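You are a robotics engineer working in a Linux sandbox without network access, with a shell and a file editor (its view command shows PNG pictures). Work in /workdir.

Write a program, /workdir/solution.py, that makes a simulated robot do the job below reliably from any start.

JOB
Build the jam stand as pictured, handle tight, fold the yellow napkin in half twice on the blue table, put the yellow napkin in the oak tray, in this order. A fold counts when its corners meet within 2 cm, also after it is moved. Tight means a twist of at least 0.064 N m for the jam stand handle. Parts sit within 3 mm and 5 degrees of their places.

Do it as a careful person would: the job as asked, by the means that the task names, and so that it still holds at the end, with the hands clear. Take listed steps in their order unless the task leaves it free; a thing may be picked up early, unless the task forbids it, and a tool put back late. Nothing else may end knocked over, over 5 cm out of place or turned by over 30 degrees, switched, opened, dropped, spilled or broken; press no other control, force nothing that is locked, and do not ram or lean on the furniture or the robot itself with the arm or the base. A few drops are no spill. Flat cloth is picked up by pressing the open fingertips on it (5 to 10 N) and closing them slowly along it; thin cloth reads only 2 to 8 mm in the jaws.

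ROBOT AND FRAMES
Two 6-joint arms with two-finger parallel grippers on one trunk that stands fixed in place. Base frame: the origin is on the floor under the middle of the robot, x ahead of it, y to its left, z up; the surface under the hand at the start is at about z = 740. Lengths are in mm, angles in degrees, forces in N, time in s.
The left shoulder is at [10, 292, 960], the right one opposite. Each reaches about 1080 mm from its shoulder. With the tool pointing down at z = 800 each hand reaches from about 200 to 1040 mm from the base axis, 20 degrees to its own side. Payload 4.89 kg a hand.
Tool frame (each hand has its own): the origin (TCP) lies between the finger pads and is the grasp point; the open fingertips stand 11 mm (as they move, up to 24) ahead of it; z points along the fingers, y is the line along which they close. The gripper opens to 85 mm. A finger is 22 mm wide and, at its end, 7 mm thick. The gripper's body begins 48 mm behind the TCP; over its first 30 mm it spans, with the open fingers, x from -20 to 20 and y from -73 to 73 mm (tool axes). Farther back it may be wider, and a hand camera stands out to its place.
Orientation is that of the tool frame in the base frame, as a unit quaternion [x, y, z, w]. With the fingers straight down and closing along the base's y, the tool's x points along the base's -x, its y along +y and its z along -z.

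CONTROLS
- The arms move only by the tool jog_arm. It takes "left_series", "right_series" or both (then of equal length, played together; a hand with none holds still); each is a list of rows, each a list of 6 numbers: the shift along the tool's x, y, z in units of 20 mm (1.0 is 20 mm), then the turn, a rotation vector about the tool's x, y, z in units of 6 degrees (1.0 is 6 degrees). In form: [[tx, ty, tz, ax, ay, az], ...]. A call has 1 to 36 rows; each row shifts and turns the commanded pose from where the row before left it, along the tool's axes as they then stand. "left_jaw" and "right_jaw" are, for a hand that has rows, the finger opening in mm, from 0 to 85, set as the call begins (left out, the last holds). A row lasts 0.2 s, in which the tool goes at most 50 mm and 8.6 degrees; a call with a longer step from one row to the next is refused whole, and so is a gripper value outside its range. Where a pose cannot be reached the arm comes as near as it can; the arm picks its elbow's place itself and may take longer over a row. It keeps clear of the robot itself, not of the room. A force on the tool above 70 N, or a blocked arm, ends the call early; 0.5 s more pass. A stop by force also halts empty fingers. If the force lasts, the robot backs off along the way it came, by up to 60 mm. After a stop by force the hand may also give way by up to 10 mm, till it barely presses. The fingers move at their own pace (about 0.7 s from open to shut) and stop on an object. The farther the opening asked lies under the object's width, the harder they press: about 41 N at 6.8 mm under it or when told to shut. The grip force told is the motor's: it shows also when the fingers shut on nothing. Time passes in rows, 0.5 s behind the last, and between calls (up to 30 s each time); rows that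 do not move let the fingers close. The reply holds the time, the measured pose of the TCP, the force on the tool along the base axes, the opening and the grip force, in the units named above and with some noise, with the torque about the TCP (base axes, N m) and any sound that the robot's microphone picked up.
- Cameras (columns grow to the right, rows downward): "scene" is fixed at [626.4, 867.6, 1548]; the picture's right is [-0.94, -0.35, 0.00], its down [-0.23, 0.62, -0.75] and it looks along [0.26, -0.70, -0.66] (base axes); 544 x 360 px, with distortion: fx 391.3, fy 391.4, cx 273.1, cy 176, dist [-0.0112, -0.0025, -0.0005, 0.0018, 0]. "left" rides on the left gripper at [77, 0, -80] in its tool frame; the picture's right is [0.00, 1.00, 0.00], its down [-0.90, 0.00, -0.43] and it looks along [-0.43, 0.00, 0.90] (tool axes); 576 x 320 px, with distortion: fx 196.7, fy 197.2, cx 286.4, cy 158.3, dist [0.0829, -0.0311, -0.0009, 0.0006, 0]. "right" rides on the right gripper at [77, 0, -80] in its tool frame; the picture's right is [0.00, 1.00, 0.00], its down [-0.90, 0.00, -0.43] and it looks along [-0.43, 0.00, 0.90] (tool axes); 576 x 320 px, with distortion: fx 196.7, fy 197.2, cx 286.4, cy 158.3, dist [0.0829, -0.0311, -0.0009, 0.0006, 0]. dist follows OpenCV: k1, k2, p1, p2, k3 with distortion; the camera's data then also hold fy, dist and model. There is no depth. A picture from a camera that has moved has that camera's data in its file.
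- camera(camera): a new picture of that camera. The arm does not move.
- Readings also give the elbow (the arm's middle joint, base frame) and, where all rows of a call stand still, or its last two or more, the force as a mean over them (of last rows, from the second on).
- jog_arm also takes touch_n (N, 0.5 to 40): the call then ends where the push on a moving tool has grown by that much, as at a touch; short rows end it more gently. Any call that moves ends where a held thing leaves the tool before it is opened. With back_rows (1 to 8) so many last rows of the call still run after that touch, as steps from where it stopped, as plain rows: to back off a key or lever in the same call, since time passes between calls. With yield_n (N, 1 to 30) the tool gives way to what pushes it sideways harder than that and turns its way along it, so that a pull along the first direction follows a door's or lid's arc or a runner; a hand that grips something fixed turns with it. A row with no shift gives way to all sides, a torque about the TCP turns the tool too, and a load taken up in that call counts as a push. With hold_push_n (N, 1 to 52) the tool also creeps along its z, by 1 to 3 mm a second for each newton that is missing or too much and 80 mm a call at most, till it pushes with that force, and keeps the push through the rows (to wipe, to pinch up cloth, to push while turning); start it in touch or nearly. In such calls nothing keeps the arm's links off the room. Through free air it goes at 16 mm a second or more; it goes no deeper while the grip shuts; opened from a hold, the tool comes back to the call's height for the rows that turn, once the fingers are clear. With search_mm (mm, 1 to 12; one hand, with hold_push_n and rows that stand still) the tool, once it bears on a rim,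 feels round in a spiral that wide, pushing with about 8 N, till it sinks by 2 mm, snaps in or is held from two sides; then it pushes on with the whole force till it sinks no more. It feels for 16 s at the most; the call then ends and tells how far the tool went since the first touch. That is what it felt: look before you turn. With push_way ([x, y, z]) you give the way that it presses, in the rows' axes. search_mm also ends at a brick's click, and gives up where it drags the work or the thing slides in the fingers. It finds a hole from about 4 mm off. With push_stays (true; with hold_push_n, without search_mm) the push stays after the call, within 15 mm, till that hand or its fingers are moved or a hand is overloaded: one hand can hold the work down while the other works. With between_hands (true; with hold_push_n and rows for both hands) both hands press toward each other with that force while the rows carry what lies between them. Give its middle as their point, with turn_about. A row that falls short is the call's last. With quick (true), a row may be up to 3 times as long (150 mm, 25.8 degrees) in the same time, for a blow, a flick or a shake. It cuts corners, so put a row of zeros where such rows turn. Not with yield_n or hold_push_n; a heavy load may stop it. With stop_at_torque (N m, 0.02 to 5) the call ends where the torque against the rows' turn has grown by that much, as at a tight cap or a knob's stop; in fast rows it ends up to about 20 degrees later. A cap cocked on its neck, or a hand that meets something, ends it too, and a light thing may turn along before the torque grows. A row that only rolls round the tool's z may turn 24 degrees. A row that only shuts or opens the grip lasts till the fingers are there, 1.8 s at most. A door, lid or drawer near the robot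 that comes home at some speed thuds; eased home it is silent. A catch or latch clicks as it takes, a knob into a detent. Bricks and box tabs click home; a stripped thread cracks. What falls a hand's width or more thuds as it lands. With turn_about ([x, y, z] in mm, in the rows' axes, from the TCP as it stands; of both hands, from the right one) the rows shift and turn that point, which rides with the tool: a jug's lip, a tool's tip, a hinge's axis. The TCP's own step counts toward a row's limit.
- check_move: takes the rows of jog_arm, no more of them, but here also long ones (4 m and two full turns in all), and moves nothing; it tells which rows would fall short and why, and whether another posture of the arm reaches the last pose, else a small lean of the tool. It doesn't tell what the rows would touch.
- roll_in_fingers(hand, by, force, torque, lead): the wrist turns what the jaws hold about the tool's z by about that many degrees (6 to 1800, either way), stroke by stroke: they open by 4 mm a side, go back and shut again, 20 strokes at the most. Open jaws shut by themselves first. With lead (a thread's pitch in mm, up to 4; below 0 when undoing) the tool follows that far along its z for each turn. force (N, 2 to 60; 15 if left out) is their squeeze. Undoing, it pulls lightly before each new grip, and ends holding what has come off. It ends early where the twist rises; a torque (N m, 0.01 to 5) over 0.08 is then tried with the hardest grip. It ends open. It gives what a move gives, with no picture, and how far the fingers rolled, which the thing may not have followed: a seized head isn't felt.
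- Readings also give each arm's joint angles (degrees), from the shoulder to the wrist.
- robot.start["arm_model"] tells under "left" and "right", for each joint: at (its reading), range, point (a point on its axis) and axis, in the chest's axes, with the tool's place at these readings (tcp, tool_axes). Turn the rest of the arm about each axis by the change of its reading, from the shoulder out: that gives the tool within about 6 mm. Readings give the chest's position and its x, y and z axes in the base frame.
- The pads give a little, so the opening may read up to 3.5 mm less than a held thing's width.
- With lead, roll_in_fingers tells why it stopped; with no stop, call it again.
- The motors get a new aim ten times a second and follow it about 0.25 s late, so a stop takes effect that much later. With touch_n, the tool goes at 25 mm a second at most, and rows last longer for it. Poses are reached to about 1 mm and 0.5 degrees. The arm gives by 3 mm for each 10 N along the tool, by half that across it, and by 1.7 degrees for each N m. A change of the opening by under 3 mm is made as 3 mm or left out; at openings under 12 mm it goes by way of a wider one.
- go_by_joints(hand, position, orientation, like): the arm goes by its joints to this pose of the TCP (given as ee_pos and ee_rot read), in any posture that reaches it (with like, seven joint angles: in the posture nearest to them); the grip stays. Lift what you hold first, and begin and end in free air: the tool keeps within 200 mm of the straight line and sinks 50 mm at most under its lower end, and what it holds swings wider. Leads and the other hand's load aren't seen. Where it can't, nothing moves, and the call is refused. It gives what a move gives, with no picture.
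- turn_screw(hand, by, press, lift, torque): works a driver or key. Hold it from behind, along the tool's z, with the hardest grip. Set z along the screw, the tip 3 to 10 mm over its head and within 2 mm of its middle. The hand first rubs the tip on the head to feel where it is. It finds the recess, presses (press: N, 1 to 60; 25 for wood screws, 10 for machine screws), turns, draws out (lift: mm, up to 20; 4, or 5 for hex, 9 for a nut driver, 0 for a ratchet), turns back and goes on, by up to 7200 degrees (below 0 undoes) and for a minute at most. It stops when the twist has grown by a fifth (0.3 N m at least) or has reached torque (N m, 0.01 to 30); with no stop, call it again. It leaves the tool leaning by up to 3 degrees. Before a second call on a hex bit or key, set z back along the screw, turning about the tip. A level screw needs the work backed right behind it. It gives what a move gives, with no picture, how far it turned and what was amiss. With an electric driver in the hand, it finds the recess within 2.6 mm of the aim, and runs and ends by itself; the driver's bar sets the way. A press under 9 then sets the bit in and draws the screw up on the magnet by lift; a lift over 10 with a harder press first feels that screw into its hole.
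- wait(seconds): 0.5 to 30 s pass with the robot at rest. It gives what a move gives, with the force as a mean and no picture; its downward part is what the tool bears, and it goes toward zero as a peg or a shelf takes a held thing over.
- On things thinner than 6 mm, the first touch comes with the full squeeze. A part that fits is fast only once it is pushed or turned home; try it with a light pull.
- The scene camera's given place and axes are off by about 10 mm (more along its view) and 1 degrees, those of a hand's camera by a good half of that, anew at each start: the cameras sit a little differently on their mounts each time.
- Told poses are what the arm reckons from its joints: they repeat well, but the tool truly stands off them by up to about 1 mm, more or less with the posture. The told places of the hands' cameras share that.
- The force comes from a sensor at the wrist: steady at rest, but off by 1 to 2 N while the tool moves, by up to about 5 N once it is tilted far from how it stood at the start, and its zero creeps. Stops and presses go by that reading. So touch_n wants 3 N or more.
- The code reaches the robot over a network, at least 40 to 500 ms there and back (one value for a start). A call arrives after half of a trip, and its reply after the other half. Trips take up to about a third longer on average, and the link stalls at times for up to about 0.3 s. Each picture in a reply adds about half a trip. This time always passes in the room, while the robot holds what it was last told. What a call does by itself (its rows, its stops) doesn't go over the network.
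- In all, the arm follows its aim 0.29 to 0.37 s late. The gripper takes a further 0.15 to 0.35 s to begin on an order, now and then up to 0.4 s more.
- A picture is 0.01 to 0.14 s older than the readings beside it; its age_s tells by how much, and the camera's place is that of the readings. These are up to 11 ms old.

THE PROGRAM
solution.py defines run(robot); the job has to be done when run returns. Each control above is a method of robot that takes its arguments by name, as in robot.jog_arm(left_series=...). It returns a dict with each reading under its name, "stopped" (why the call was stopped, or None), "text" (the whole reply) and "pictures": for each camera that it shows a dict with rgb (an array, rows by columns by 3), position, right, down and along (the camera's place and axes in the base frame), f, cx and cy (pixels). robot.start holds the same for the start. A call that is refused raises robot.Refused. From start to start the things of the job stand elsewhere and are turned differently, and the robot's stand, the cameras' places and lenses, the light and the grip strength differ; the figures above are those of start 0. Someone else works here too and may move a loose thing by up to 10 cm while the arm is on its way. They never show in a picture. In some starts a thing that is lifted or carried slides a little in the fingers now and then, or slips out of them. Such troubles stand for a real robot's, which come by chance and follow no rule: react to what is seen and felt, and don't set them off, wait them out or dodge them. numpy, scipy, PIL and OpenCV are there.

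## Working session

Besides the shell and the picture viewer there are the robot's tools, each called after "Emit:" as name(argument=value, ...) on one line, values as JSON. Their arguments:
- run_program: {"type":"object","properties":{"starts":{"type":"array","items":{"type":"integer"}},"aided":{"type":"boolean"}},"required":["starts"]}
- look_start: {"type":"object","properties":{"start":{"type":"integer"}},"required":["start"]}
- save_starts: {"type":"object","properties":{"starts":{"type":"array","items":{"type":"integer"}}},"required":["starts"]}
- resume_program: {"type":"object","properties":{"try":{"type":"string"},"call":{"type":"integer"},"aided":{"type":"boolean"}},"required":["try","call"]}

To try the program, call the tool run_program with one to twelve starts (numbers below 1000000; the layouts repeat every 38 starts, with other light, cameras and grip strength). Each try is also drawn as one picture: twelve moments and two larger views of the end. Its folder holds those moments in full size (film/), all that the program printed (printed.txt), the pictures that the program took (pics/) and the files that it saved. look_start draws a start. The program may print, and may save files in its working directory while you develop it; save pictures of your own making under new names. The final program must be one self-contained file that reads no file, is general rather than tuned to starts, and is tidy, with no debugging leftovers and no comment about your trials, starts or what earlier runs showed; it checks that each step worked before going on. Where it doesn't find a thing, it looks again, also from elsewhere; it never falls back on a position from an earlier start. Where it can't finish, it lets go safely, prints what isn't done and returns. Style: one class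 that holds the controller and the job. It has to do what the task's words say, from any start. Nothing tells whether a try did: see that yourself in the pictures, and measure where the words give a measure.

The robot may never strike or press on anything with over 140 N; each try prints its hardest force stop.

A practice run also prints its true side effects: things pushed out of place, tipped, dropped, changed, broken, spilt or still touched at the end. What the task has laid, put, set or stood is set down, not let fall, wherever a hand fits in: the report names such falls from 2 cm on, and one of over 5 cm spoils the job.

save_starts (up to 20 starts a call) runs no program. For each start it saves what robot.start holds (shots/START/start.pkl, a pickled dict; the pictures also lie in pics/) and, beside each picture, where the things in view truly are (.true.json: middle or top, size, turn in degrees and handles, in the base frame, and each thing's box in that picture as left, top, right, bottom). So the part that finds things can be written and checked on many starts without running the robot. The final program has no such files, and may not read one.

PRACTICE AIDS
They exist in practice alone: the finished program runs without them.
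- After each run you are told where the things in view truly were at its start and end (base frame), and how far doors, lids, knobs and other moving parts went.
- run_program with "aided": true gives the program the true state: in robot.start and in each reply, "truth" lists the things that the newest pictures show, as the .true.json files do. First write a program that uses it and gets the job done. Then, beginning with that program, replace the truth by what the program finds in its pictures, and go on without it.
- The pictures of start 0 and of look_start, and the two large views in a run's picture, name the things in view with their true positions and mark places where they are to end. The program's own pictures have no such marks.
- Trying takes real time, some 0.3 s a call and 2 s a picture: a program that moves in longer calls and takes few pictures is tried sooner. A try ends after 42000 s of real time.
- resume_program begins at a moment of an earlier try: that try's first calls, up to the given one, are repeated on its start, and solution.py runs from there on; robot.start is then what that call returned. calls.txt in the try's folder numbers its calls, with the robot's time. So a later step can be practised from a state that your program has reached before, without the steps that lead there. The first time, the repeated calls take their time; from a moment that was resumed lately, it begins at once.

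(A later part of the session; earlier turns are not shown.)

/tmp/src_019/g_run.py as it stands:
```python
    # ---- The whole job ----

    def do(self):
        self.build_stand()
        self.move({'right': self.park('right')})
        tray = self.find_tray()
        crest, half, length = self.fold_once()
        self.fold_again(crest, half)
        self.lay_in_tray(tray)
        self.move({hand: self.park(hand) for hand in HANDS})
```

```bash
cd /workdir; cat src/e_stand.py
```

```text
    # ---- Taking and setting parts ----

    def grip(self, name, foot, axes, width, source):
        """Shuts the right hand on a part and notes how the part sits in it."""
        self.stay(['right'], jaw=max(width - 11, 0))
        if abs(self.width('right') - width) > 3:
            raise self.Hitch(f'the {name} is not in the jaws')
        p, R = self.pose('right')
        self.held = SimpleNamespace(name=name, foot=(foot - p) @ R * (1, 0, 1), axes=R.T @ axes,
                                    width=width, source=source, taken=(p, R))
        if source != 'block':
            self.loose[source].sort(key=lambda place: apart(place, p))
            del self.loose[source][0]

    def check_held(self):
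        if abs(self.width('right') - self.held.width) > 3.5:
            raise self.Hitch(f'the {self.held.name} has slipped out')

    def release(self):
        """Opens the right hand and draws it back from the part."""
        held, self.held = self.held, None
        self.stay(['right'], jaw=held.width + 14)
        p, R = self.aim['right']
        self.go('right', p - 60 * (R[:, 2] if R[2, 2] > -0.8 else -UP), step=20)

    def take_standing(self, name, yaws, source, offset=(0, 0, 0)):
        """Takes a standing part from above, with whichever of the yaws leaves the hand most room."""
        height, opening, width = GRIPS[name]
        index = int(np.argmin([place[0] for place in self.loose[source]]))
        place = shifted(self.loose[source][index], offset)
        grip = place[:3] + height * UP

        def merit(choice):
            rank, (yaw, lean) = choice
            return min(self.room([(grip, rz(yaw) @ ry(-lean) @ DOWN)], opening, but=place), 14) - rank / 10

        for lean in range(0, 40, 3):
            choices = [(yaw, lean) for yaw in yaws
                       if self.reaches('right', np.r_[grip[:2], max(960, grip[2] + 150)], rz(yaw) @ ry(-lean) @ DOWN, 8)]
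            if choices:
                break
        else:
            raise self.Hitch(f'the {name} is out of reach')
        yaw, lean = max(enumerate(choices), key=merit)[1]
        self.travel(grip + 60 * UP, rz(yaw) @ ry(-lean) @ DOWN, jaw=opening)
        place = shifted(self.confirm(source, index), offset)
        if SHAPES[name].period:
            yaw = place[3]
        grip, R = place[:3] + (height + lean / 6) * UP, rz(yaw) @ ry(-lean) @ DOWN
        if self.move({'right': [(grip + 52 * UP, R), (grip, R)]}, step=5, touch_n=6):
            raise self.Hitch(f'the fingers met something on the way to the {name}')
        self.grip(name, place[:3], rz(yaw), width, source)

    def lying_grip(self, name, place):
        """The best way to take a lying part. It is direct if the part can be stood up in that grip."""
        part, plans = LYING[name], []
        along = rz(place[3]) @ ry(-part.slope)[:, 0]
        point = place[:3] + part.height * UP + (part.grip - part.middle) * along
        for pitch, flip in [(part.pitch, 0)] + [(pitch, flip) for pitch in (63, 76, 90, 104, 117) for flip in (0, 180)]:
            for roll in sorted(range(-44, 45, 2), key=abs):
                down = spin(along, roll) @ unit(along * along[2] - UP)
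                axes = np.c_[down, np.cross(along, down), along]
                R = axes @ ry(-pitch) @ DOWN @ rz(flip)
                poses = [(point - back * R[:, 2], R) for back in (15, 55, 95)]
                if all(self.reaches('right', *pose, 12) for pose in poses[::2]):
                    direct = (pitch, flip) == (part.pitch, 0)
                    cost = (abs(roll) + 4 * max(5 - self.room(poses, part.width + 11, but=place), 0)
                            + (40 * (abs(roll) > 26) if direct else 22 + abs(pitch - 90) / 3 + askew(R, self.aim['right'][1]) / 20))
                    plans.append(SimpleNamespace(point=point, R=R, axes=axes, roll=abs(roll), direct=direct, cost=cost))
                    break
            if plans and plans[0].cost < 22:
                break
        if not plans:
            raise self.Hitch(f'the {name} is out of reach')
        return min(plans, key=lambda plan: plan.cost)

    def take_lying(self, name):
        """Takes a lying part so that it can be stood up. Where that can't be done as it lies,
        lays it down anew, nearer by and across the arm, and tells so by returning False."""
        source, part = 'lying ' + name, LYING[name]
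        plan = self.lying_grip(name, self.loose[source][0])
        for _ in range(3):
            self.travel(plan.point - 95 * plan.R[:, 2], plan.R, jaw=max(60, part.width + 20))
            plan = self.lying_grip(name, self.confirm(source))
            if askew(plan.R, self.aim['right'][1]) < 25:
                break
        else:
            raise self.Hitch(f'the {name} does not lie still')
        point, R, axes = plan.point, plan.R, plan.axes
        self.move({'right': [(point - 85 * R[:, 2], R), (point - (40 + part.width / 2) * R[:, 2], R)]},
                  jaw=1.1 * part.width + 10, step=15)
        self.go('right', point - 8 * R[:, 2], R, step=2.5, touch_n=4)
        if plan.roll > 14:
            self.stay(['right'], jaw=part.width + 4)
            self.go('right', point - 8 * R[:, 2], R, step=2, touch_n=3)
        p, R = self.pose('right')
        x, z = np.linalg.solve(np.array([UP, axes[:, 2]]) @ R[:, ::2], [point[2] - p[2], (point - p) @ axes[:, 2]])
        if z > self.tip(part.width) + 2:
            raise self.Hitch(f'the fingers did not get round the {name}')
        turn = wrap(-90 - self.loose[source][0][3], 360)
        self.grip(name, p + R @ (x, 0, z) - part.grip * axes[:, 2], R @ plan.R.T @ axes, part.width, source)
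        self.go('right', p - 50 * R[:, 2], R, step=15)
        if not plan.direct:
            self.put_aside([rz(turn + more) @ R for more in (0, -30, 30, -60, 60, -90, 90, 180)])
        return plan.direct

    def put_aside(self, turns):
        """Sets the held part down where the table is free, with the hand in the first of some turns that will do."""
        spots = []
        for rank, R in enumerate(turns):
            z = TABLE - np.vstack(self.held_bodies(np.zeros(3), R))[:, 2].min()
            next_grip = R @ self.held.axes @ ry(-LYING[self.held.name].pitch) @ DOWN
            for p in np.mgrid[740:1010:20, -540:-200:25, z:z + 1].reshape(3, -1).T:
                room = self.room([(p, R), (p, next_grip)], self.held.width + 14)
                spots.append((min(room, 22) - apart(p, self.aim['right'][0]) / 25 - 6 * rank, p, R, next_grip))
        p, R = next(((p, R) for _, p, R, S in sorted(spots, key=lambda spot: -spot[0])
                     if self.reaches('right', p + 40 * UP, R) and self.reaches('right', p - 60 * S[:, 2] - (25, 0, 0), S)), self.held.taken)
        self.travel(p + 25 * UP, R)
        self.touch_down(p, R, 14, 10)
        self.release()

    def holding_at(self, place, yaw):
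        """The pose of the right hand that stands the held part upright at a place."""
        R = rz(yaw) @ self.held.axes.T
        return place[:3] - R @ self.held.foot, R

    def bring(self, offset, yaw, height):
        """Carries the held part to above its seat, looks at the base again and gives the pose that seats it."""
        self.check_held()
        for _ in range(2):
            base = self.loose['base'][0]
            p, R = self.holding_at(shifted(base, offset), base[3] + yaw)
            self.travel(p + height * UP, R)
            self.check_held()
            try:
                base = self.confirm('base')
                return self.holding_at(shifted(base, offset), base[3] + yaw)
            except self.Hitch:
                self.find_base_again()
        raise self.Hitch('the base does not stay in its place')

    def find_base_again(self):
        """Looks for the base from higher up, with the held part out of the way."""
        old = self.loose['base'][0]
        p, R = self.aim['right']
        self.go('right', self.raised('right', p, R, 1000))
        for shift in ((110, 0), (110, -100), (110, 100), (190, 0)):
            self.travel(np.r_[old[:2] + shift, 1020], DOWN)
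            found = self.search(self.look('right'), 'base', old, 150)
            if found:
                self.loose['base'] = [found[0][2]]
                return
        raise self.Hitch('the base is not found')

    def touch_down(self, p, R, above, below):
        """Lowers the right hand past a pose until it bears on something. Tells how far above the pose that is."""
        start = self.aim['right'][0]
        self.move({'right': [(np.r_[start[:2], max(start[2], p[2] + above)], None), (p + above * UP, R)]}, step=12)
        self.go('right', p - below * UP, R, step=2, touch_n=5)
        self.check_held()
        return self.pose('right')[0][2] - p[2]

    @staticmethod
    def likeliest(pokes, depth):
        """Where a seat most likely is, from the spots at which a part came down and the heights at which it stopped.

        A part drops in within less than a millimetre of its seat's middle, and dips a little within about two.
        """
        spots = np.mgrid[-8:8.1:0.2, -8:8.1:0.2].transpose(1, 2, 0)
        belief, rim = (1 + (spots ** 2).sum(2) / 5) ** -2.5, max(0.9 * depth, pokes[:, 2].max())
        for poke in pokes:
            off = np.linalg.norm(spots - poke[:2], axis=2)
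            enters, dips = (1 / (1 + np.exp((off - reach) / blur)) for reach, blur in ((0.7, 0.12), (1.9, 0.35)))
            if poke[2] < rim - 0.78 * depth:
                belief *= enters + 0.001
            else:
                belief *= (1 - 0.95 * enters) * (dips + 0.02 if poke[2] < rim - 1 else 1 - 0.75 * dips)
        return spots.reshape(-1, 2)[gaussian_filter(belief, 2.5).argmax()]

    def seat(self, p, R):
        """Lowers the held part into its seat, feeling round for that as long as it lands on the rim."""
        depth, foot = DEPTHS[self.held.name], p + R @ self.held.foot
        spot, above, pokes = np.zeros(2), depth + 8, np.zeros((0, 3))
        for _ in range(30):
            height = self.touch_down(p + np.r_[spot, 0], R, above, 8)
            at, S = self.pose('right')
            slid = height - pokes[:, 2].max(initial=-depth)
            if slid > 2.5 and height - slid > 0.8 * depth and len(pokes) > 1:
                pokes[:, 2] += slid
            pokes = np.vstack([pokes, np.r_[(at + S @ self.held.foot - foot)[:2], height]])
            if height < max(0.2 * depth, pokes[:, 2].max() - 0.78 * depth):
                return
            spot = self.likeliest(pokes, depth)
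            above = max(pokes[:, 2].max() + 2.5, pokes[:, 2].min() + depth * (pokes[:, 2].min() < 0.75 * depth) + 1.5)
        raise self.Hitch(f'the {self.held.name} does not go into its seat')

    def put_back(self):
        """Sets down what the right hand still holds, where it was taken."""
        if self.held and abs(self.width('right') - self.held.width) < 3.5:
            p, R = self.held.taken
            self.travel(p + 30 * UP, R)
            if self.held.source == 'block':
                self.seat(p, R)
            else:
                self.touch_down(p, R, 22, 6)
            self.release()

    def withdraw(self, hand):
        """Lets go of whatever a hand touches, and takes it up and away."""
        self.stay([hand], jaw=min(self.width(hand) + 14, 85))
        p, R = self.aim[hand]
        p = p - 40 * R[:, 2] + 10 * UP
        with suppress(self.Hitch):
            self.move({hand: [(p, R), (self.raised(hand, p, R, 1000), R)]}, step=25)
        p, R = self.park(hand)[0]
        self.send(self.robot.go_by_joints, [hand], hand=hand, position=p.tolist(),
                  orientation=Rotation.from_matrix(R).as_quat().tolist(), like=list(self.robot.start[hand + '_joint angles']))

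    def recover(self):
        """Frees both hands after a hitch and forgets where the loose parts were."""
        with suppress(self.Hitch):
            self.put_back()
        self.held = None
        for hand in HANDS:
            if np.linalg.norm(self.aim[hand][0] - self.park(hand)[0][0]) > 10:
                with suppress(self.Hitch):
                    self.withdraw(hand)
        self.loose = {form: [] for form in self.loose}

    # ---- The jam stand ----

    def stand_handle(self):
        """Stands the handle on the start of the stud's thread."""
        if self.take_lying('handle'):
            p, R = self.bring((0, 0, BASE_TOP + THREAD), 5 - self.loose['base'][0][3], 32)
            error = self.touch_down(p + (0, 14, -THREAD), R, 14, 12)
            self.seat(p + error * UP, R)
            self.release()
            self.riders['base'].append(SEATS['base'][0])

    def tighten_handle(self):
        """Screws the handle down by its knob while the left hand holds the base."""
        base = self.loose['base'][0]
        self.travel(base[:3] + 215 * UP, rz(30) @ DOWN, jaw=85)
        base = self.confirm('base')
        R = rz(-55) @ ry(-40) @ DOWN @ rz(-90)
        spot = shifted(base, (0, 50, RECESS_FLOOR))[:3]
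        self.move({'left': [((600, 60, 980), rz(20) @ DOWN), self.by_tips(spot + 90 * UP - 50 * R[:, 2], R),
                            self.by_tips(spot + 22 * UP, R)]}, jaw=0)
        self.go('left', *self.by_tips(spot - 5 * UP, R), step=3, touch_n=4)
        self.stay(['left'], hold_push_n=12, push_stays=True, push_way=(-UP @ R).tolist())
        self.go('right', base[:3] + (BASE_TOP + THREAD + KNOB_AT - 3) * UP, jaw=45, step=20)
        self.stay(['right'], jaw=25)
        if self.width('right') < 26:
            self.riders['base'].clear()
            raise self.Hitch('the handle is not standing on its stud')
        for _ in range(2):
            self.send(self.robot.roll_in_fingers, ['right'], hand='right', by=1440, force=15, torque=0.1, lead=1.0)
            if self.reply['stopped']:
                break
        if 'rose to the torque' not in (self.reply['stopped'] or ''):
            raise self.Hitch('the handle does not get tight')
        self.tight = True
        self.go('right', self.aim['right'][0] + 60 * UP, jaw=50, step=20)
        p = self.aim['left'][0]
        self.move({'left': [(p + 40 * UP, R), (p + 90 * UP - 50 * R[:, 2], R), ((600, 60, 980), rz(20) @ DOWN)] + self.park('left')})

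    def fit_part(self, name, offset):
        """Takes a pot, a lid or a spoon and sets it into its seat. A pot that has fallen over is only stood up."""
        if name == 'spoon' and self.riders['block']:
            yaw, rider = 0, min(self.riders['block'])
            self.take_standing(name, [self.loose['block'][0][3]], 'block', rider[1])
            self.riders['block'].remove(rider)
        elif name == 'spoon':
            yaw = 0
            if offset[0] > 0:
                raise self.Hitch('a fallen spoon can not be brought into the far hole')
            if not self.take_lying(name):
                return
        elif self.loose[name]:
            yaw = -90 * np.sign(offset[1])
            self.take_standing(name, yaw / 6 * np.array([3, 4, 2, 5, 1, 6, 0, -1, -2, -3, -4, -5, -6]), name)
        else:
            if self.take_lying(name):
                self.put_aside([rz(yaw) @ self.held.axes.T for yaw in (0, -25, 25)])
            return
        self.seat(*self.bring(offset, yaw, DEPTHS[name] + 22))
        self.release()
        self.note_seated(self.look('right'), 'base', (name, offset))

    def build_stand(self):
        """Looks at the parts and does the next step of the leaflet, until every part is seen in its seat."""
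        self.calibrate('right')
        hitches = []
        for _ in range(25):
            try:
                self.survey()
                empty = [seat for seat in SEATS['base'] if seat not in self.riders['base']]
                if not empty:
                    return
                if empty[0][0] == 'handle':
                    self.stand_handle()
                elif not self.tight:
                    self.tighten_handle()
                else:
                    self.fit_part(*empty[0])
            except self.Hitch as hitch:
                hitches.append(str(hitch))
                if hitches[-4:].count(str(hitch)) == 4:
                    raise
                self.recover()
        raise self.Hitch('its parts do not come together')
```

```bash
cd /workdir; cat src/f_napkin.py src/g_run.py src/z_end.py; cat dev/probe.py dev/build.sh; cat dev/x1.py; cat dev/xs.sh; cat dev/which.py
```

```text
    # ---- The napkin ----

    def find_table_edge(self, views):
        """The x of the table's near edge, from the views that were taken above the table."""
        points = self.grid((600, self.napkin.centre[1]), 150, TABLE, 0.5)[:, ::20]
        edges = []
        for view in views:
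            blue, seen = self.sample(view, view.colours['table'], points)
            rise = gaussian_filter1d(blue, 4, axis=0, order=1)
            found = [points[i, j, 0] for j, i in enumerate(rise[:450].argmax(0))
                     if seen[max(i - 12, 0):i + 12, j].all() and rise[i, j] > 0.05]
            if len(found) > 8 and view.eye[0] > np.median(found) + 10:
                edges.append(np.median(found))
        if not edges:
            raise self.Hitch('the edge of the table is not found')
        return np.median(edges)

    def look_at_napkin(self, hand, centre, z=TABLE + 2):
        """The folded napkin, seen from above; from a second place too if it is not all in sight."""
        views = []
        for shift, distance in (((0, 0, 0), 300), ((60, 40 * SIDE[hand], 0), 330)):
            self.go(hand, *self.overlook(hand, np.r_[centre[:2], TABLE] + shift, distance), jaw=85)
            views.append(self.look(hand))
            napkin = self.cloth(views, centre, z)
            if napkin is not None and napkin.whole:
                break
        if napkin is None:
            raise self.Hitch('the napkin is not found')
        return napkin

    def sides_at_edge(self, napkin):
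        """The y of the napkin's right and left side where it crosses the edge of the table."""
        near = napkin.points[abs(napkin.points[:, 0] - self.table_edge - 16) < 10, 1]
        if len(near) < 200:
            raise self.Hitch('the napkin does not reach the edge of the table')
        low, high = np.percentile(near, [2, 98])
        return low - (high - low) / 48, high + (high - low) / 48

    def pinch_up(self, points, turns):
        """Pinches flat cloth with each hand: gathers it while pressing on it, then shuts on it firmly."""
        hands = HANDS
        for force in (8, 10, 10):
            self.move({hand: [self.by_tips(points[hand] + height * UP, turns[hand], PINCH) for height in (70, 4)]
                       for hand in hands}, jaw=PINCH, step=30)
            self.stay(hands, rows=4, hold_push_n=force)
            self.stay(hands, jaw=7, rows=4, hold_push_n=force)
            self.stay(hands, jaw=0, rows=2)
            self.move({hand: [self.by_tips(points[hand] + 16 * UP, turns[hand])] for hand in hands}, step=8)
            hands = [hand for hand in hands if self.width(hand) < 0.8]
            if not hands:
                return
        raise self.Hitch('the napkin can not be pinched up')

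    def take_at_edge(self, y, R, least):
        """Shuts the left hand, from below and above, on all the layers that hang over the table's edge."""
        rim = self.table_edge - 1 - 11 * abs(R[0, 0])
        upper = R[:, 1] * np.sign(R[2, 1]) * 31
        for inward in (0, 2, 4):
            way = ((rim - 56, 18), (rim - 41, -23), (rim + inward, -23), (rim + inward, -14))
            self.move({'left': [self.by_tips(np.array([x, y, TABLE + z]) + upper, R, 62) for x, z in way]}, jaw=62, step=30)
            self.go('left', *self.by_tips((rim + inward, y, TABLE + 3), R), jaw=0, step=4)
            self.stay(['left'], rows=1)
            if self.width('left') >= least:
                return
            self.stay(['left'], jaw=30)
        raise self.Hitch('the corners of the napkin are not all in the jaws')

    def fold_once(self):
        """Lifts the napkin by its middle line and lays it down doubled, its corners just over the table's edge."""
        views = self.calibrate('left')
        self.napkin = self.cloth(views, self.aim['left'][0])
        self.table_edge = self.find_table_edge(views)
        turns = {hand: rz(-SIDE[hand] * 90) @ DOWN for hand in HANDS}

        def both(x, y, z, yaw=0, tilt=0):
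            return {hand: self.by_tips((x, y, TABLE + z) + SIDE[hand] * half * rz(yaw)[:, 1], rz(yaw) @ ry(tilt) @ turns[hand])
                    for hand in HANDS}

        for _ in range(3):
            napkin = self.napkin
            half, hang = napkin.size[1] / 2 - INSET, napkin.size[0] / 2 - GATHER
            over = both(*napkin.centre[:2], 190, napkin.yaw)
            self.move({hand: [over[hand]] for hand in HANDS}, jaw=85)
            self.napkin = self.cloth([self.look(hand) for hand in HANDS], napkin.centre)
            if self.napkin is None:
                raise self.Hitch('the napkin is not found')
            if apart(self.napkin.centre, napkin.centre) < 8:
                break
        (x, y, _), yaw, edge = napkin.centre, napkin.yaw, self.table_edge
        self.pinch_up({hand: np.array([x, y, TABLE]) + SIDE[hand] * half * rz(yaw)[:, 1] for hand in HANDS},
                      {hand: rz(yaw) @ turns[hand] for hand in HANDS})
        crest = edge - OVERHANG + hang
        for way, step in (([(x, y, hang + 25, yaw), (edge - 27, y, hang + 25)], 25),
                          ([(edge - 27, y, hang - 66), (edge + 23, y, hang - 81, 0, 7), (crest - 76, y, 44, 0, 20),
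                            (crest, y, 9, 0, 25)], 15)):
            self.move({hand: [both(*stop)[hand] for stop in way] for hand in HANDS}, step=step)
            if min(map(self.width, HANDS)) < 0.8:
                raise self.Hitch('the napkin has slipped out')
        self.crest = np.array([[crest, y - half], [crest, y + half]])
        self.stay(['left'], jaw=25)
        p, R = self.aim['left']
        self.move({'left': [(p - 25 * R[:, 2] + 10 * UP, R), (p + 90 * UP, R)]}, step=30)
        self.napkin = self.look_at_napkin('left', (edge + 80, y + 60))
        if self.napkin.size.min() > 0.62 * napkin.size[0]:
            raise self.Hitch('the napkin does not lie doubled')

    def fold_again(self):
        """Turns the right half over onto the left: the left hand leads its corners, the right hand its crease."""
        right, left = self.sides_at_edge(self.napkin)
        start, span, width = right + INSET, left - right - 2 * INSET - 2, self.crest[1, 1] - self.crest[0, 1] - 2
        level, upright = ry(-70) @ rz(-90) @ DOWN, rz(90) @ DOWN
        self.move({'left': [((640, right + 280, 880), ry(-30) @ rz(-60) @ DOWN),
                            ((560, right + 210, 830), ry(-60) @ rz(-90) @ DOWN)]}, jaw=62)
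        self.take_at_edge(start, level, 0.8)
        ways = {hand: [] for hand in HANDS}
        for k in range(1, 17):
            angle = 180 * k / 16
            done = k / 32 + (1 - np.cos(np.radians(angle))) / 4
            z = TABLE + min(200 * np.sqrt(done * (1 - done)) if done < 0.5 else 100, 0.6 * (1 - done) * span)
            ways['left'].append(self.by_tips((self.table_edge - 1, start + span * done, z + 3 + 11 * done), level @ rz(-angle)))
            ways['right'].append(self.by_tips(np.r_[self.crest[0] + (-10 * min(1, k / 3), width * done), z + 9],
                                              spin((1, -1, 0), 12 * done) @ ry(25 * max(0, 1 - k / 5)) @ rz(-angle) @ upright))
        self.move(ways, step=20)
        for hand, opening, way in (('left', 14, ((-35, 0, 0), (-50, 0, 60))), ('right', 22, ((0, 0, 30), (-40, -60, 100)))):
            self.stay([hand], jaw=opening)
            self.move({hand: [(self.aim[hand][0] + shift, None) for shift in way]}, step=15)
        self.napkin = self.look_at_napkin('right', (self.table_edge + 80, left - 110))
        if self.napkin.size.max() > 0.65 * (left - right):
            raise self.Hitch('the napkin does not lie in quarters')

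    def find_tray(self):
        """The tray as the right hand sees it from the side, where it is out of the left hand's way."""
        for x, y, roll in ((850, 400, 42), (950, 400, 42), (750, 400, 42), (850, 300, 32)):
            self.go('right', *self.overlook('right', (x, y, TABLE), 560, roll), jaw=85)
            found = self.search(self.look('right'), 'tray', (x, y), 250)
            if found:
                return found[0][2]
        raise self.Hitch('the tray is not found')

    def lay_in_tray(self):
        """Takes all four corners together, draws the napkin over the rim and lays it out in the tray."""
        y = self.sides_at_edge(self.napkin)[1] - 2 - INSET
        R = self.aim['left'][1]
        self.find_tray()
        self.go('left', (530, y, 820), R, jaw=50)
        self.take_at_edge(y, R, 2.3)
        raised, start = ry(-45) @ rz(90) @ DOWN, np.array([self.table_edge - 27, y, TABLE])
        self.move({'left': [self.by_tips(start + (0, 15, 30), raised), self.by_tips(start + (0, 60, 70), rz(-30) @ raised)]}, step=15)
        tray = self.find_tray()
        corner, way_in, yaw = shifted(tray, (66, 66, 5))[:3], rz(45 + tray[3])[:, 0], tray[3]
        lean = next((lean for lean in range(0, 45, 2) if self.reaches('left', corner + 32 * UP, ry(-lean) @ rz(yaw) @ DOWN, 38)), 45)
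        R = ry(-lean) @ rz(yaw) @ DOWN
        self.move({'left': [self.by_tips(corner - back * way_in + height * UP, R)
                            for back, height in ((170, 66), (90, 30), (0, 8))]}, step=15)
        self.go('left', *self.by_tips(corner + 11 * UP, R, 14), jaw=14)
        self.stay(['left'], rows=2)
        self.move({'left': [self.by_tips(corner + shift - 30 * R[:, 2], R, 20) for shift in (11 * UP + 8 * way_in, 90 * UP)]}, step=15)
        self.move({'right': self.park('right')})
        self.napkin = self.look_at_napkin('left', tray, TABLE + 8)
        if apart(self.napkin.centre, tray) > 50 or self.napkin.size.max() > 240:
            raise self.Hitch('the napkin does not lie folded inside the tray')
        self.move({'left': self.park('left')})

    # ---- The whole job ----

    def do(self):
        steps = {'building the jam stand': self.build_stand, 'the first fold': self.fold_once,
                 'the second fold': self.fold_again, 'laying the napkin in the tray': self.lay_in_tray}
        for done, step in enumerate(steps.values()):
            try:
                step()
            except self.Hitch as hitch:
                self.recover()
                print(f'Not done: {", ".join(list(steps)[done:])} ({hitch}).')
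                return
        print('The jam stand is built, and the napkin lies folded in the tray.')

def run(robot):
    Job(robot).do()


# ======== development probe ========
import pickle, traceback, sys, copy
np.set_printoptions(precision=1, suppress=True, linewidth=220)
LOG = open('log.txt', 'w', buffering=1)
def log(*a): print(*a, file=LOG)
NAMES = dict(base='jam stand base', block='spoon block', lid='jam pot lid', marmalade='marmalade pot', raspberry='raspberry jam pot', handle='jam stand handle', tray='napkin tray', spoon='jam spoon')
NAMES.update({'lying ' + k: v for k, v in NAMES.items()})
def callers():
    f, out = sys._getframe(2), []
    while f:
        if f.f_code.co_name not in ('send', 'jog', 'move', 'go', 'stay', 'persist', 'do', 'run', 'build_stand', '<listcomp>', 'look') and isinstance(f.f_locals.get('self'), Job): out.append(f.f_code.co_name)
        f = f.f_back
    out = [x for i, x in enumerate(out) if i == 0 or x != out[i-1]]
    return '<'.join(out[:3])
class Probe(Job):
    n = 0; truth = []; calls = 0
    def send(self, control, hands, **a):
        self.calls += 1
        try: Job.send(self, control, hands, **a)
        except self.Hitch as e: self.calls -= 1; log('REFUSED', callers(), e); raise
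        l = self.reply
        extra = [x for x in l['text'].split('\n') if not x.startswith(('left_', 'right_', 'chest', 'time_s', 'left joints', 'right joints', 'stopped'))]
        for h in hands:
            log(self.calls, h[0].upper(), l['time_s'], callers(), l[h+'_ee_pos'], 'F', l.get(h+'_mean force', l[h+'_force']), 'w', l[h+'_width'], l[h+'_gripper_force'], (l['stopped'] or '').replace('\n', ' ')[:110], extra or '')
    def look(self, hand):
        got = self.robot.camera(camera=hand); self.calls += 1; self.truth = got.get('truth') or []
        d = dict(got['pictures'][hand]); d['reply'] = {k: v for k, v in self.reply.items() if k != 'pictures'}; d['truth'] = self.truth
        view = self.make_view(hand, got['pictures'][hand])
        d['state'] = copy.deepcopy({k: getattr(self, k) for k in ('mounting', 'blue', 'loose', 'riders', 'held', 'table_edge')})
        pickle.dump(d, open('p%03d_%s_%s.pkl' % (self.calls, hand, callers().replace('<', '-')), 'wb'))
        log(self.calls, 'LOOK', hand, callers())
        for t in self.truth:
            if t['name'] == 'yellow napkin' and self.table_edge:
                c = np.array(t['own_corners']); log('   NAP spread %.0f' % max(np.linalg.norm(a-b) for a in c for b in c), 'AD %.0f BC %.0f' % (np.linalg.norm(c[0]-c[3]), np.linalg.norm(c[1]-c[2])), c.astype(int).tolist(), t['top_z'])
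        return view
    def true(self, name, place):
        T = [t for t in self.truth if t['name'] == NAMES[name]]
        if not T: return ''
        t = min(T, key=lambda t: apart(t.get('centre', t.get('top')), place))
        return 'off %s yaw %.1f z %s tilt %s' % (place[:2] - t.get('centre', t.get('top'))[:2], wrap(place[3] - t['yaw'] - 90, 90 if name == 'tray' else 180), t.get('foot_top_z'), t.get('tilt'))
    def refine(self, view, name, guess, **o):
        r = Job.refine(self, view, name, guess, **o)
        if sys._getframe(1).f_code.co_name != 'search' and 'survey' not in callers().split('<')[0]: log('   FIT', name, r[0], 'moved', r[0] - guess, 'sight %.2f match %.2f' % r[1:], self.true(name, r[0]))
        return r
    def survey(self, *a):
        v = Job.survey(self, *a)
        for n, ps in self.loose.items():
            for p in ps: log('   AT', n, p, self.true(n, p))
        return v
    def cloth(self, *a, **k):
        r = Job.cloth(self, *a, **k); log('   CLOTH', r and (r.centre, round(r.yaw, 1), r.size, r.whole)); return r
    def solve_mounting(self, *a):
        r = Job.solve_mounting(self, *a); log('   MOUNT', r); return r
    def touch_down(self, *a, **k):
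        r = Job.touch_down(self, *a, **k); log('   TOUCH %.1f' % r); return r
    def note_seated(self, view, carrier, seat):
        Job.note_seated(self, view, carrier, seat); log('   SITS', carrier, seat, seat in self.riders[carrier])
    def find_tray(self):
        r = Job.find_tray(self); log('   TRAY', r, self.true('tray', r)); return r
    def lying_grip(self, name, place):
        r = Job.lying_grip(self, name, place); log('   PLAN', name, place, r.direct, r.roll, round(r.cost)); return r
    def recover(self):
        log('HITCH', repr(sys.exc_info()[1])); Job.recover(self)
def run(robot):
    j = Probe(robot)
    try: j.do()
    except Exception: log('FAILED', traceback.format_exc()); print(traceback.format_exc()[-600:])
    log('END', j.reply['time_s'])
#!/bin/bash
cd /workdir
if [ "$1" = final ]; then cat src/*.py > solution.py; else cat src/[a-y]_*.py dev/probe.py > solution.py; fi
python -m py_compile solution.py && wc -l solution.py
VARS = {s: v for s, v in zip((0, 1, 2, 3, 4, 5, 6, 7, 8, 9, 11, 14), [(W, i) for W in (30, 42, 54) for i in (9, 13, 20, 26)])}
class Exp(Probe):
    def corners(self, cam):
        self.look(cam) if cam != 'scene' else setattr(self, 'truth', self.robot.camera(camera='scene')['truth'])
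        return np.array([t for t in self.truth if t['name'] == 'yellow napkin'][0]['own_corners'], float)
    def do(self):
        W, inset = VARS[which(self.robot)]; log('VAR', W, inset); self.table_edge = edge = 601.7
        A, B, C, D = self.corners('scene')
        ex = unit(D-A+C-B); yaw = np.degrees(np.arctan2(ex[1], ex[0])); mid = (A+B+C+D)/4 + 2.5*ex
        half = np.linalg.norm(A+D-B-C)/4 - inset; length = np.linalg.norm(D+C-A-B)/4; x, y = mid[:2]
        turns = {hand: rz(-SIDE[hand] * 90) @ DOWN for hand in HANDS}
        def both(x, y, z, yaw=0, tilt=0, w=0):
            return {hand: self.by_tips((x, y, TABLE + z) + SIDE[hand] * half * rz(yaw)[:, 1], rz(yaw) @ ry(tilt) @ turns[hand], w) for hand in HANDS}
        def path(way, **o): self.move({hand: [both(*stop)[hand] for stop in way] for hand in HANDS}, **o)
        self.move({h: [(np.array([780, 25 + SIDE[h]*220, 950]), turns[h])] for h in HANDS})
        path([(x, y, 70, yaw, 0, W), (x, y, 4, yaw, 0, W)], jaw=W, step=30)
        self.stay(HANDS, rows=4, hold_push_n=8)
        self.stay(HANDS, jaw=7, rows=4, hold_push_n=8)
        self.stay(HANDS, jaw=0, rows=2)
        crest = edge - OVERHANG + length - W/2
        path([(x, y, 16, yaw)], step=8)
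        path([(x, y, length + 25 - W/2, yaw), (edge - 27, y, length + 25 - W/2)], step=25)
        path([(edge - 27, y, length - 66 - W/2), (edge + 23, y, length - 81 - W/2, 0, 7), (crest - 76, y, 44, 0, 20), (crest, y, 9, 0, 25)], step=15)
        self.stay(['left'], jaw=25)
        p, R = self.aim['left']
        self.move({'left': [(p - 25 * R[:, 2] + 10 * UP, R), (p + 90 * UP, R), self.overlook('left', (edge + 60, y + 60, TABLE), 300)]}, step=30)
        c = self.corners('left')
        self.sides_at_edge = lambda n: ((c[1, 1] + c[2, 1])/2 + 2, (c[0, 1] + c[3, 1])/2 - 2)
        self.look_at_napkin = lambda h, centre: (self.go(h, *self.overlook(h, np.r_[centre, TABLE] - (20, 0, 0), 300)), self.look(h))
        self.fold_again(np.array([crest, y - half]), half)
def run(robot):
    j = Exp(robot)
    try: j.do()
    except Exception: log('FAILED', traceback.format_exc()); print(traceback.format_exc()[-300:])
    log('END', j.reply['time_s'])
for d in $(ls -d runs/$1_* | sort -t t -k3 -n); do echo "== ${d#*start} $(grep VAR $d/log.txt)  $(grep -E '^(5|6|9) [LR]' $d/log.txt | sed 's/.* w //' | tr -s ' \n' ' ' | cut -c1-90)"; grep NAP $d/log.txt | cut -c1-150; grep -E "fold_again \[" $d/log.txt | sed -n 2,3p | cut -c1-110; done
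STARTS = {0: (554.7, 82.4), 1: (542.6, 140.2), 2: (706.5, 256.8), 3: (622.7, 186.1), 4: (577.7, 197.0), 5: (536.0, 163.5), 6: (610.4, 135.9), 7: (587.1, 142.1), 8: (551.0, 103.2), 9: (616.3, 210.7), 10: (545.3, 130.1), 11: (642.8, 183.2), 12: (550.8, 105.9), 13: (551.9, 98.2), 14: (540.4, 145.5), 15: (533.1, 172.2), 16: (674.0, 182.8), 17: (553.6, 86.8), 18: (615.3, 127.4), 19: (647.2, 140.7), 20: (551.6, 102.4), 21: (662.3, 221.1), 22: (554.8, 79.8), 23: (601.2, 160.9), 24: (542.6, 141.5), 25: (542.2, 142.6), 26: (537.6, 158.5), 27: (651.0, 225.2), 28: (591.9, 147.5), 29: (540.2, 149.1), 30: (531.4, 178.0), 31: (625.5, 185.0), 32: (606.2, 134.3), 33: (537.1, 162.5), 34: (639.0, 101.0), 35: (551.9, 95.0), 36: (580.5, 181.2), 37: (668.8, 233.5), 38: (535.7, 165.2), 39: (548.6, 116.7)}
def which(robot):
    p = robot.start["left_ee_pos"]; return min(STARTS, key=lambda k: abs(STARTS[k][0]-p[0]) + abs(STARTS[k][1]-p[1]))
```

```bash
cd /workdir; ls dev runs | head -150; cat dev/h.py
```

```text
dev:
base.py
build.sh
col.py
crop.py
dry.py
dry2.py
e1.py
e10.py
e11.py
e12.py
e2.py
e3.py
e4.py
e5.py
e6.py
e7.py
e8.py
e9.py
fix.pkl
h.py
jam6.py
kin.py
mont.py
nap10.py
nap11.py
nap12.py
nap6.py
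nap7.py
nap8.py
nap9.py
pokes.py
probe.py
r.sh
reach.py
res.sh
sheet.py
show.sh
v1.py
v10.py
v11.py
v12.py
v2.py
v3.py
v4.py
v5.py
v6.py
v7.py
v8.py
v9.py
vis.py
vis2.py
which.py
x1.py
xs.sh

runs:
003_start0
004_start0
005_start0
006_start0
006_start1
006_start2
006_start3
007_start0
007_start1
007_start2
007_start3
007_start4
007_start5
007_start6
007_start7
008_start0
008_start1
008_start2
008_start3
008_start4
008_start5
009_start0
009_start11
009_start12
009_start13
009_start14
009_start16
009_start19
009_start2
009_start24
009_start4
009_start6
009_start7
010_start0
010_start1
010_start11
010_start12
010_start13
010_start16
010_start3
010_start4
010_start6
010_start7
010_start8
010_start9
011_start0
011_start1
011_start11
011_start12
011_start13
011_start16
011_start3
011_start4
011_start6
011_start7
011_start8
011_start9
012_start0
013_start0
014_start0
015_start0
015_start1
015_start11
015_start12
015_start13
015_start16
015_start3
015_start4
015_start6
015_start7
015_start8
015_start9
016_start0
016_start1
016_start11
016_start14
016_start4
016_start8
017_start0
017_start1
017_start11
017_start14
017_start2
017_start3
017_start4
017_start5
017_start6
017_start8
018_start0
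018_start1
018_start11
018_start14
018_start2
"""offline harness"""
import sys, pickle, glob, numpy as np, os
sys.path.insert(0,'/workdir/dev')
np.set_printoptions(precision=2, suppress=True, linewidth=200)
src=''.join(open(f).read() for f in sorted(glob.glob('/workdir/src/[a-y]_*.py')))
exec(compile(src,'job','exec'), globals())
FIX=pickle.load(open('/workdir/dev/fix.pkl','rb'))
class _R:
    start=pickle.load(open('/workdir/shots/0/start.pkl','rb'))
class Off(Job):
    def __init__(s): Job.__init__(s,_R)
    def load(s,f):
        d=pickle.load(open(f,'rb')); h=os.path.basename(f).split('_')[1]; s.reply=d['reply']
        for k,v in d.get('state',{}).items(): s.loose.update(v) if k=='loose' else setattr(s,k,v)
        v=s.make_view(h,d); v.truth=d.get('truth') or []; v.reply=d['reply']; return v
def job(s):
    j=Off(); j.mounting={h:FIX[s,h] for h in HANDS}; j.load(f'/workdir/runs/017_start{s}/p01_right_cal.pkl'); j.load(f'/workdir/runs/017_start{s}/p09_left_cal.pkl'); return j
NAMES = dict(base='jam stand base', block='spoon block', lid='jam pot lid', marmalade='marmalade pot', raspberry='raspberry jam pot', handle='jam stand handle', tray='napkin tray', spoon='jam spoon')
NAMES.update({'lying ' + k: v for k, v in NAMES.items()})
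def true(T,k):
    out=[]
    for t in T:
        if t['name']==NAMES[k]:
            if k.startswith('lying')!=(t.get('tilt',0)>45): continue
            c=t.get('centre',t.get('top')); z=740 if k=='tray' or k.startswith('lying') else t['foot_top_z'][0]
            out.append(np.r_[c[:2],z,t['yaw']+90])
    return out
def draw(j,v,items,scale=3):
    im=cv2.resize(v.rgb.astype(np.uint8),None,fx=scale,fy=scale,interpolation=cv2.INTER_CUBIC)
    for n,p in items:
        for u in j.project(v,j.outline(v,j.placed(SHAPES[n].bodies,p))[0]): cv2.circle(im,tuple(int(x) for x in (u+.5)*scale),1,(0,255,0),-1)
    cs,_=cv2.findContours(np.uint8(~v.free),0,1); cv2.drawContours(im,[c*scale for c in cs],-1,(255,0,255),1)
    return im
```

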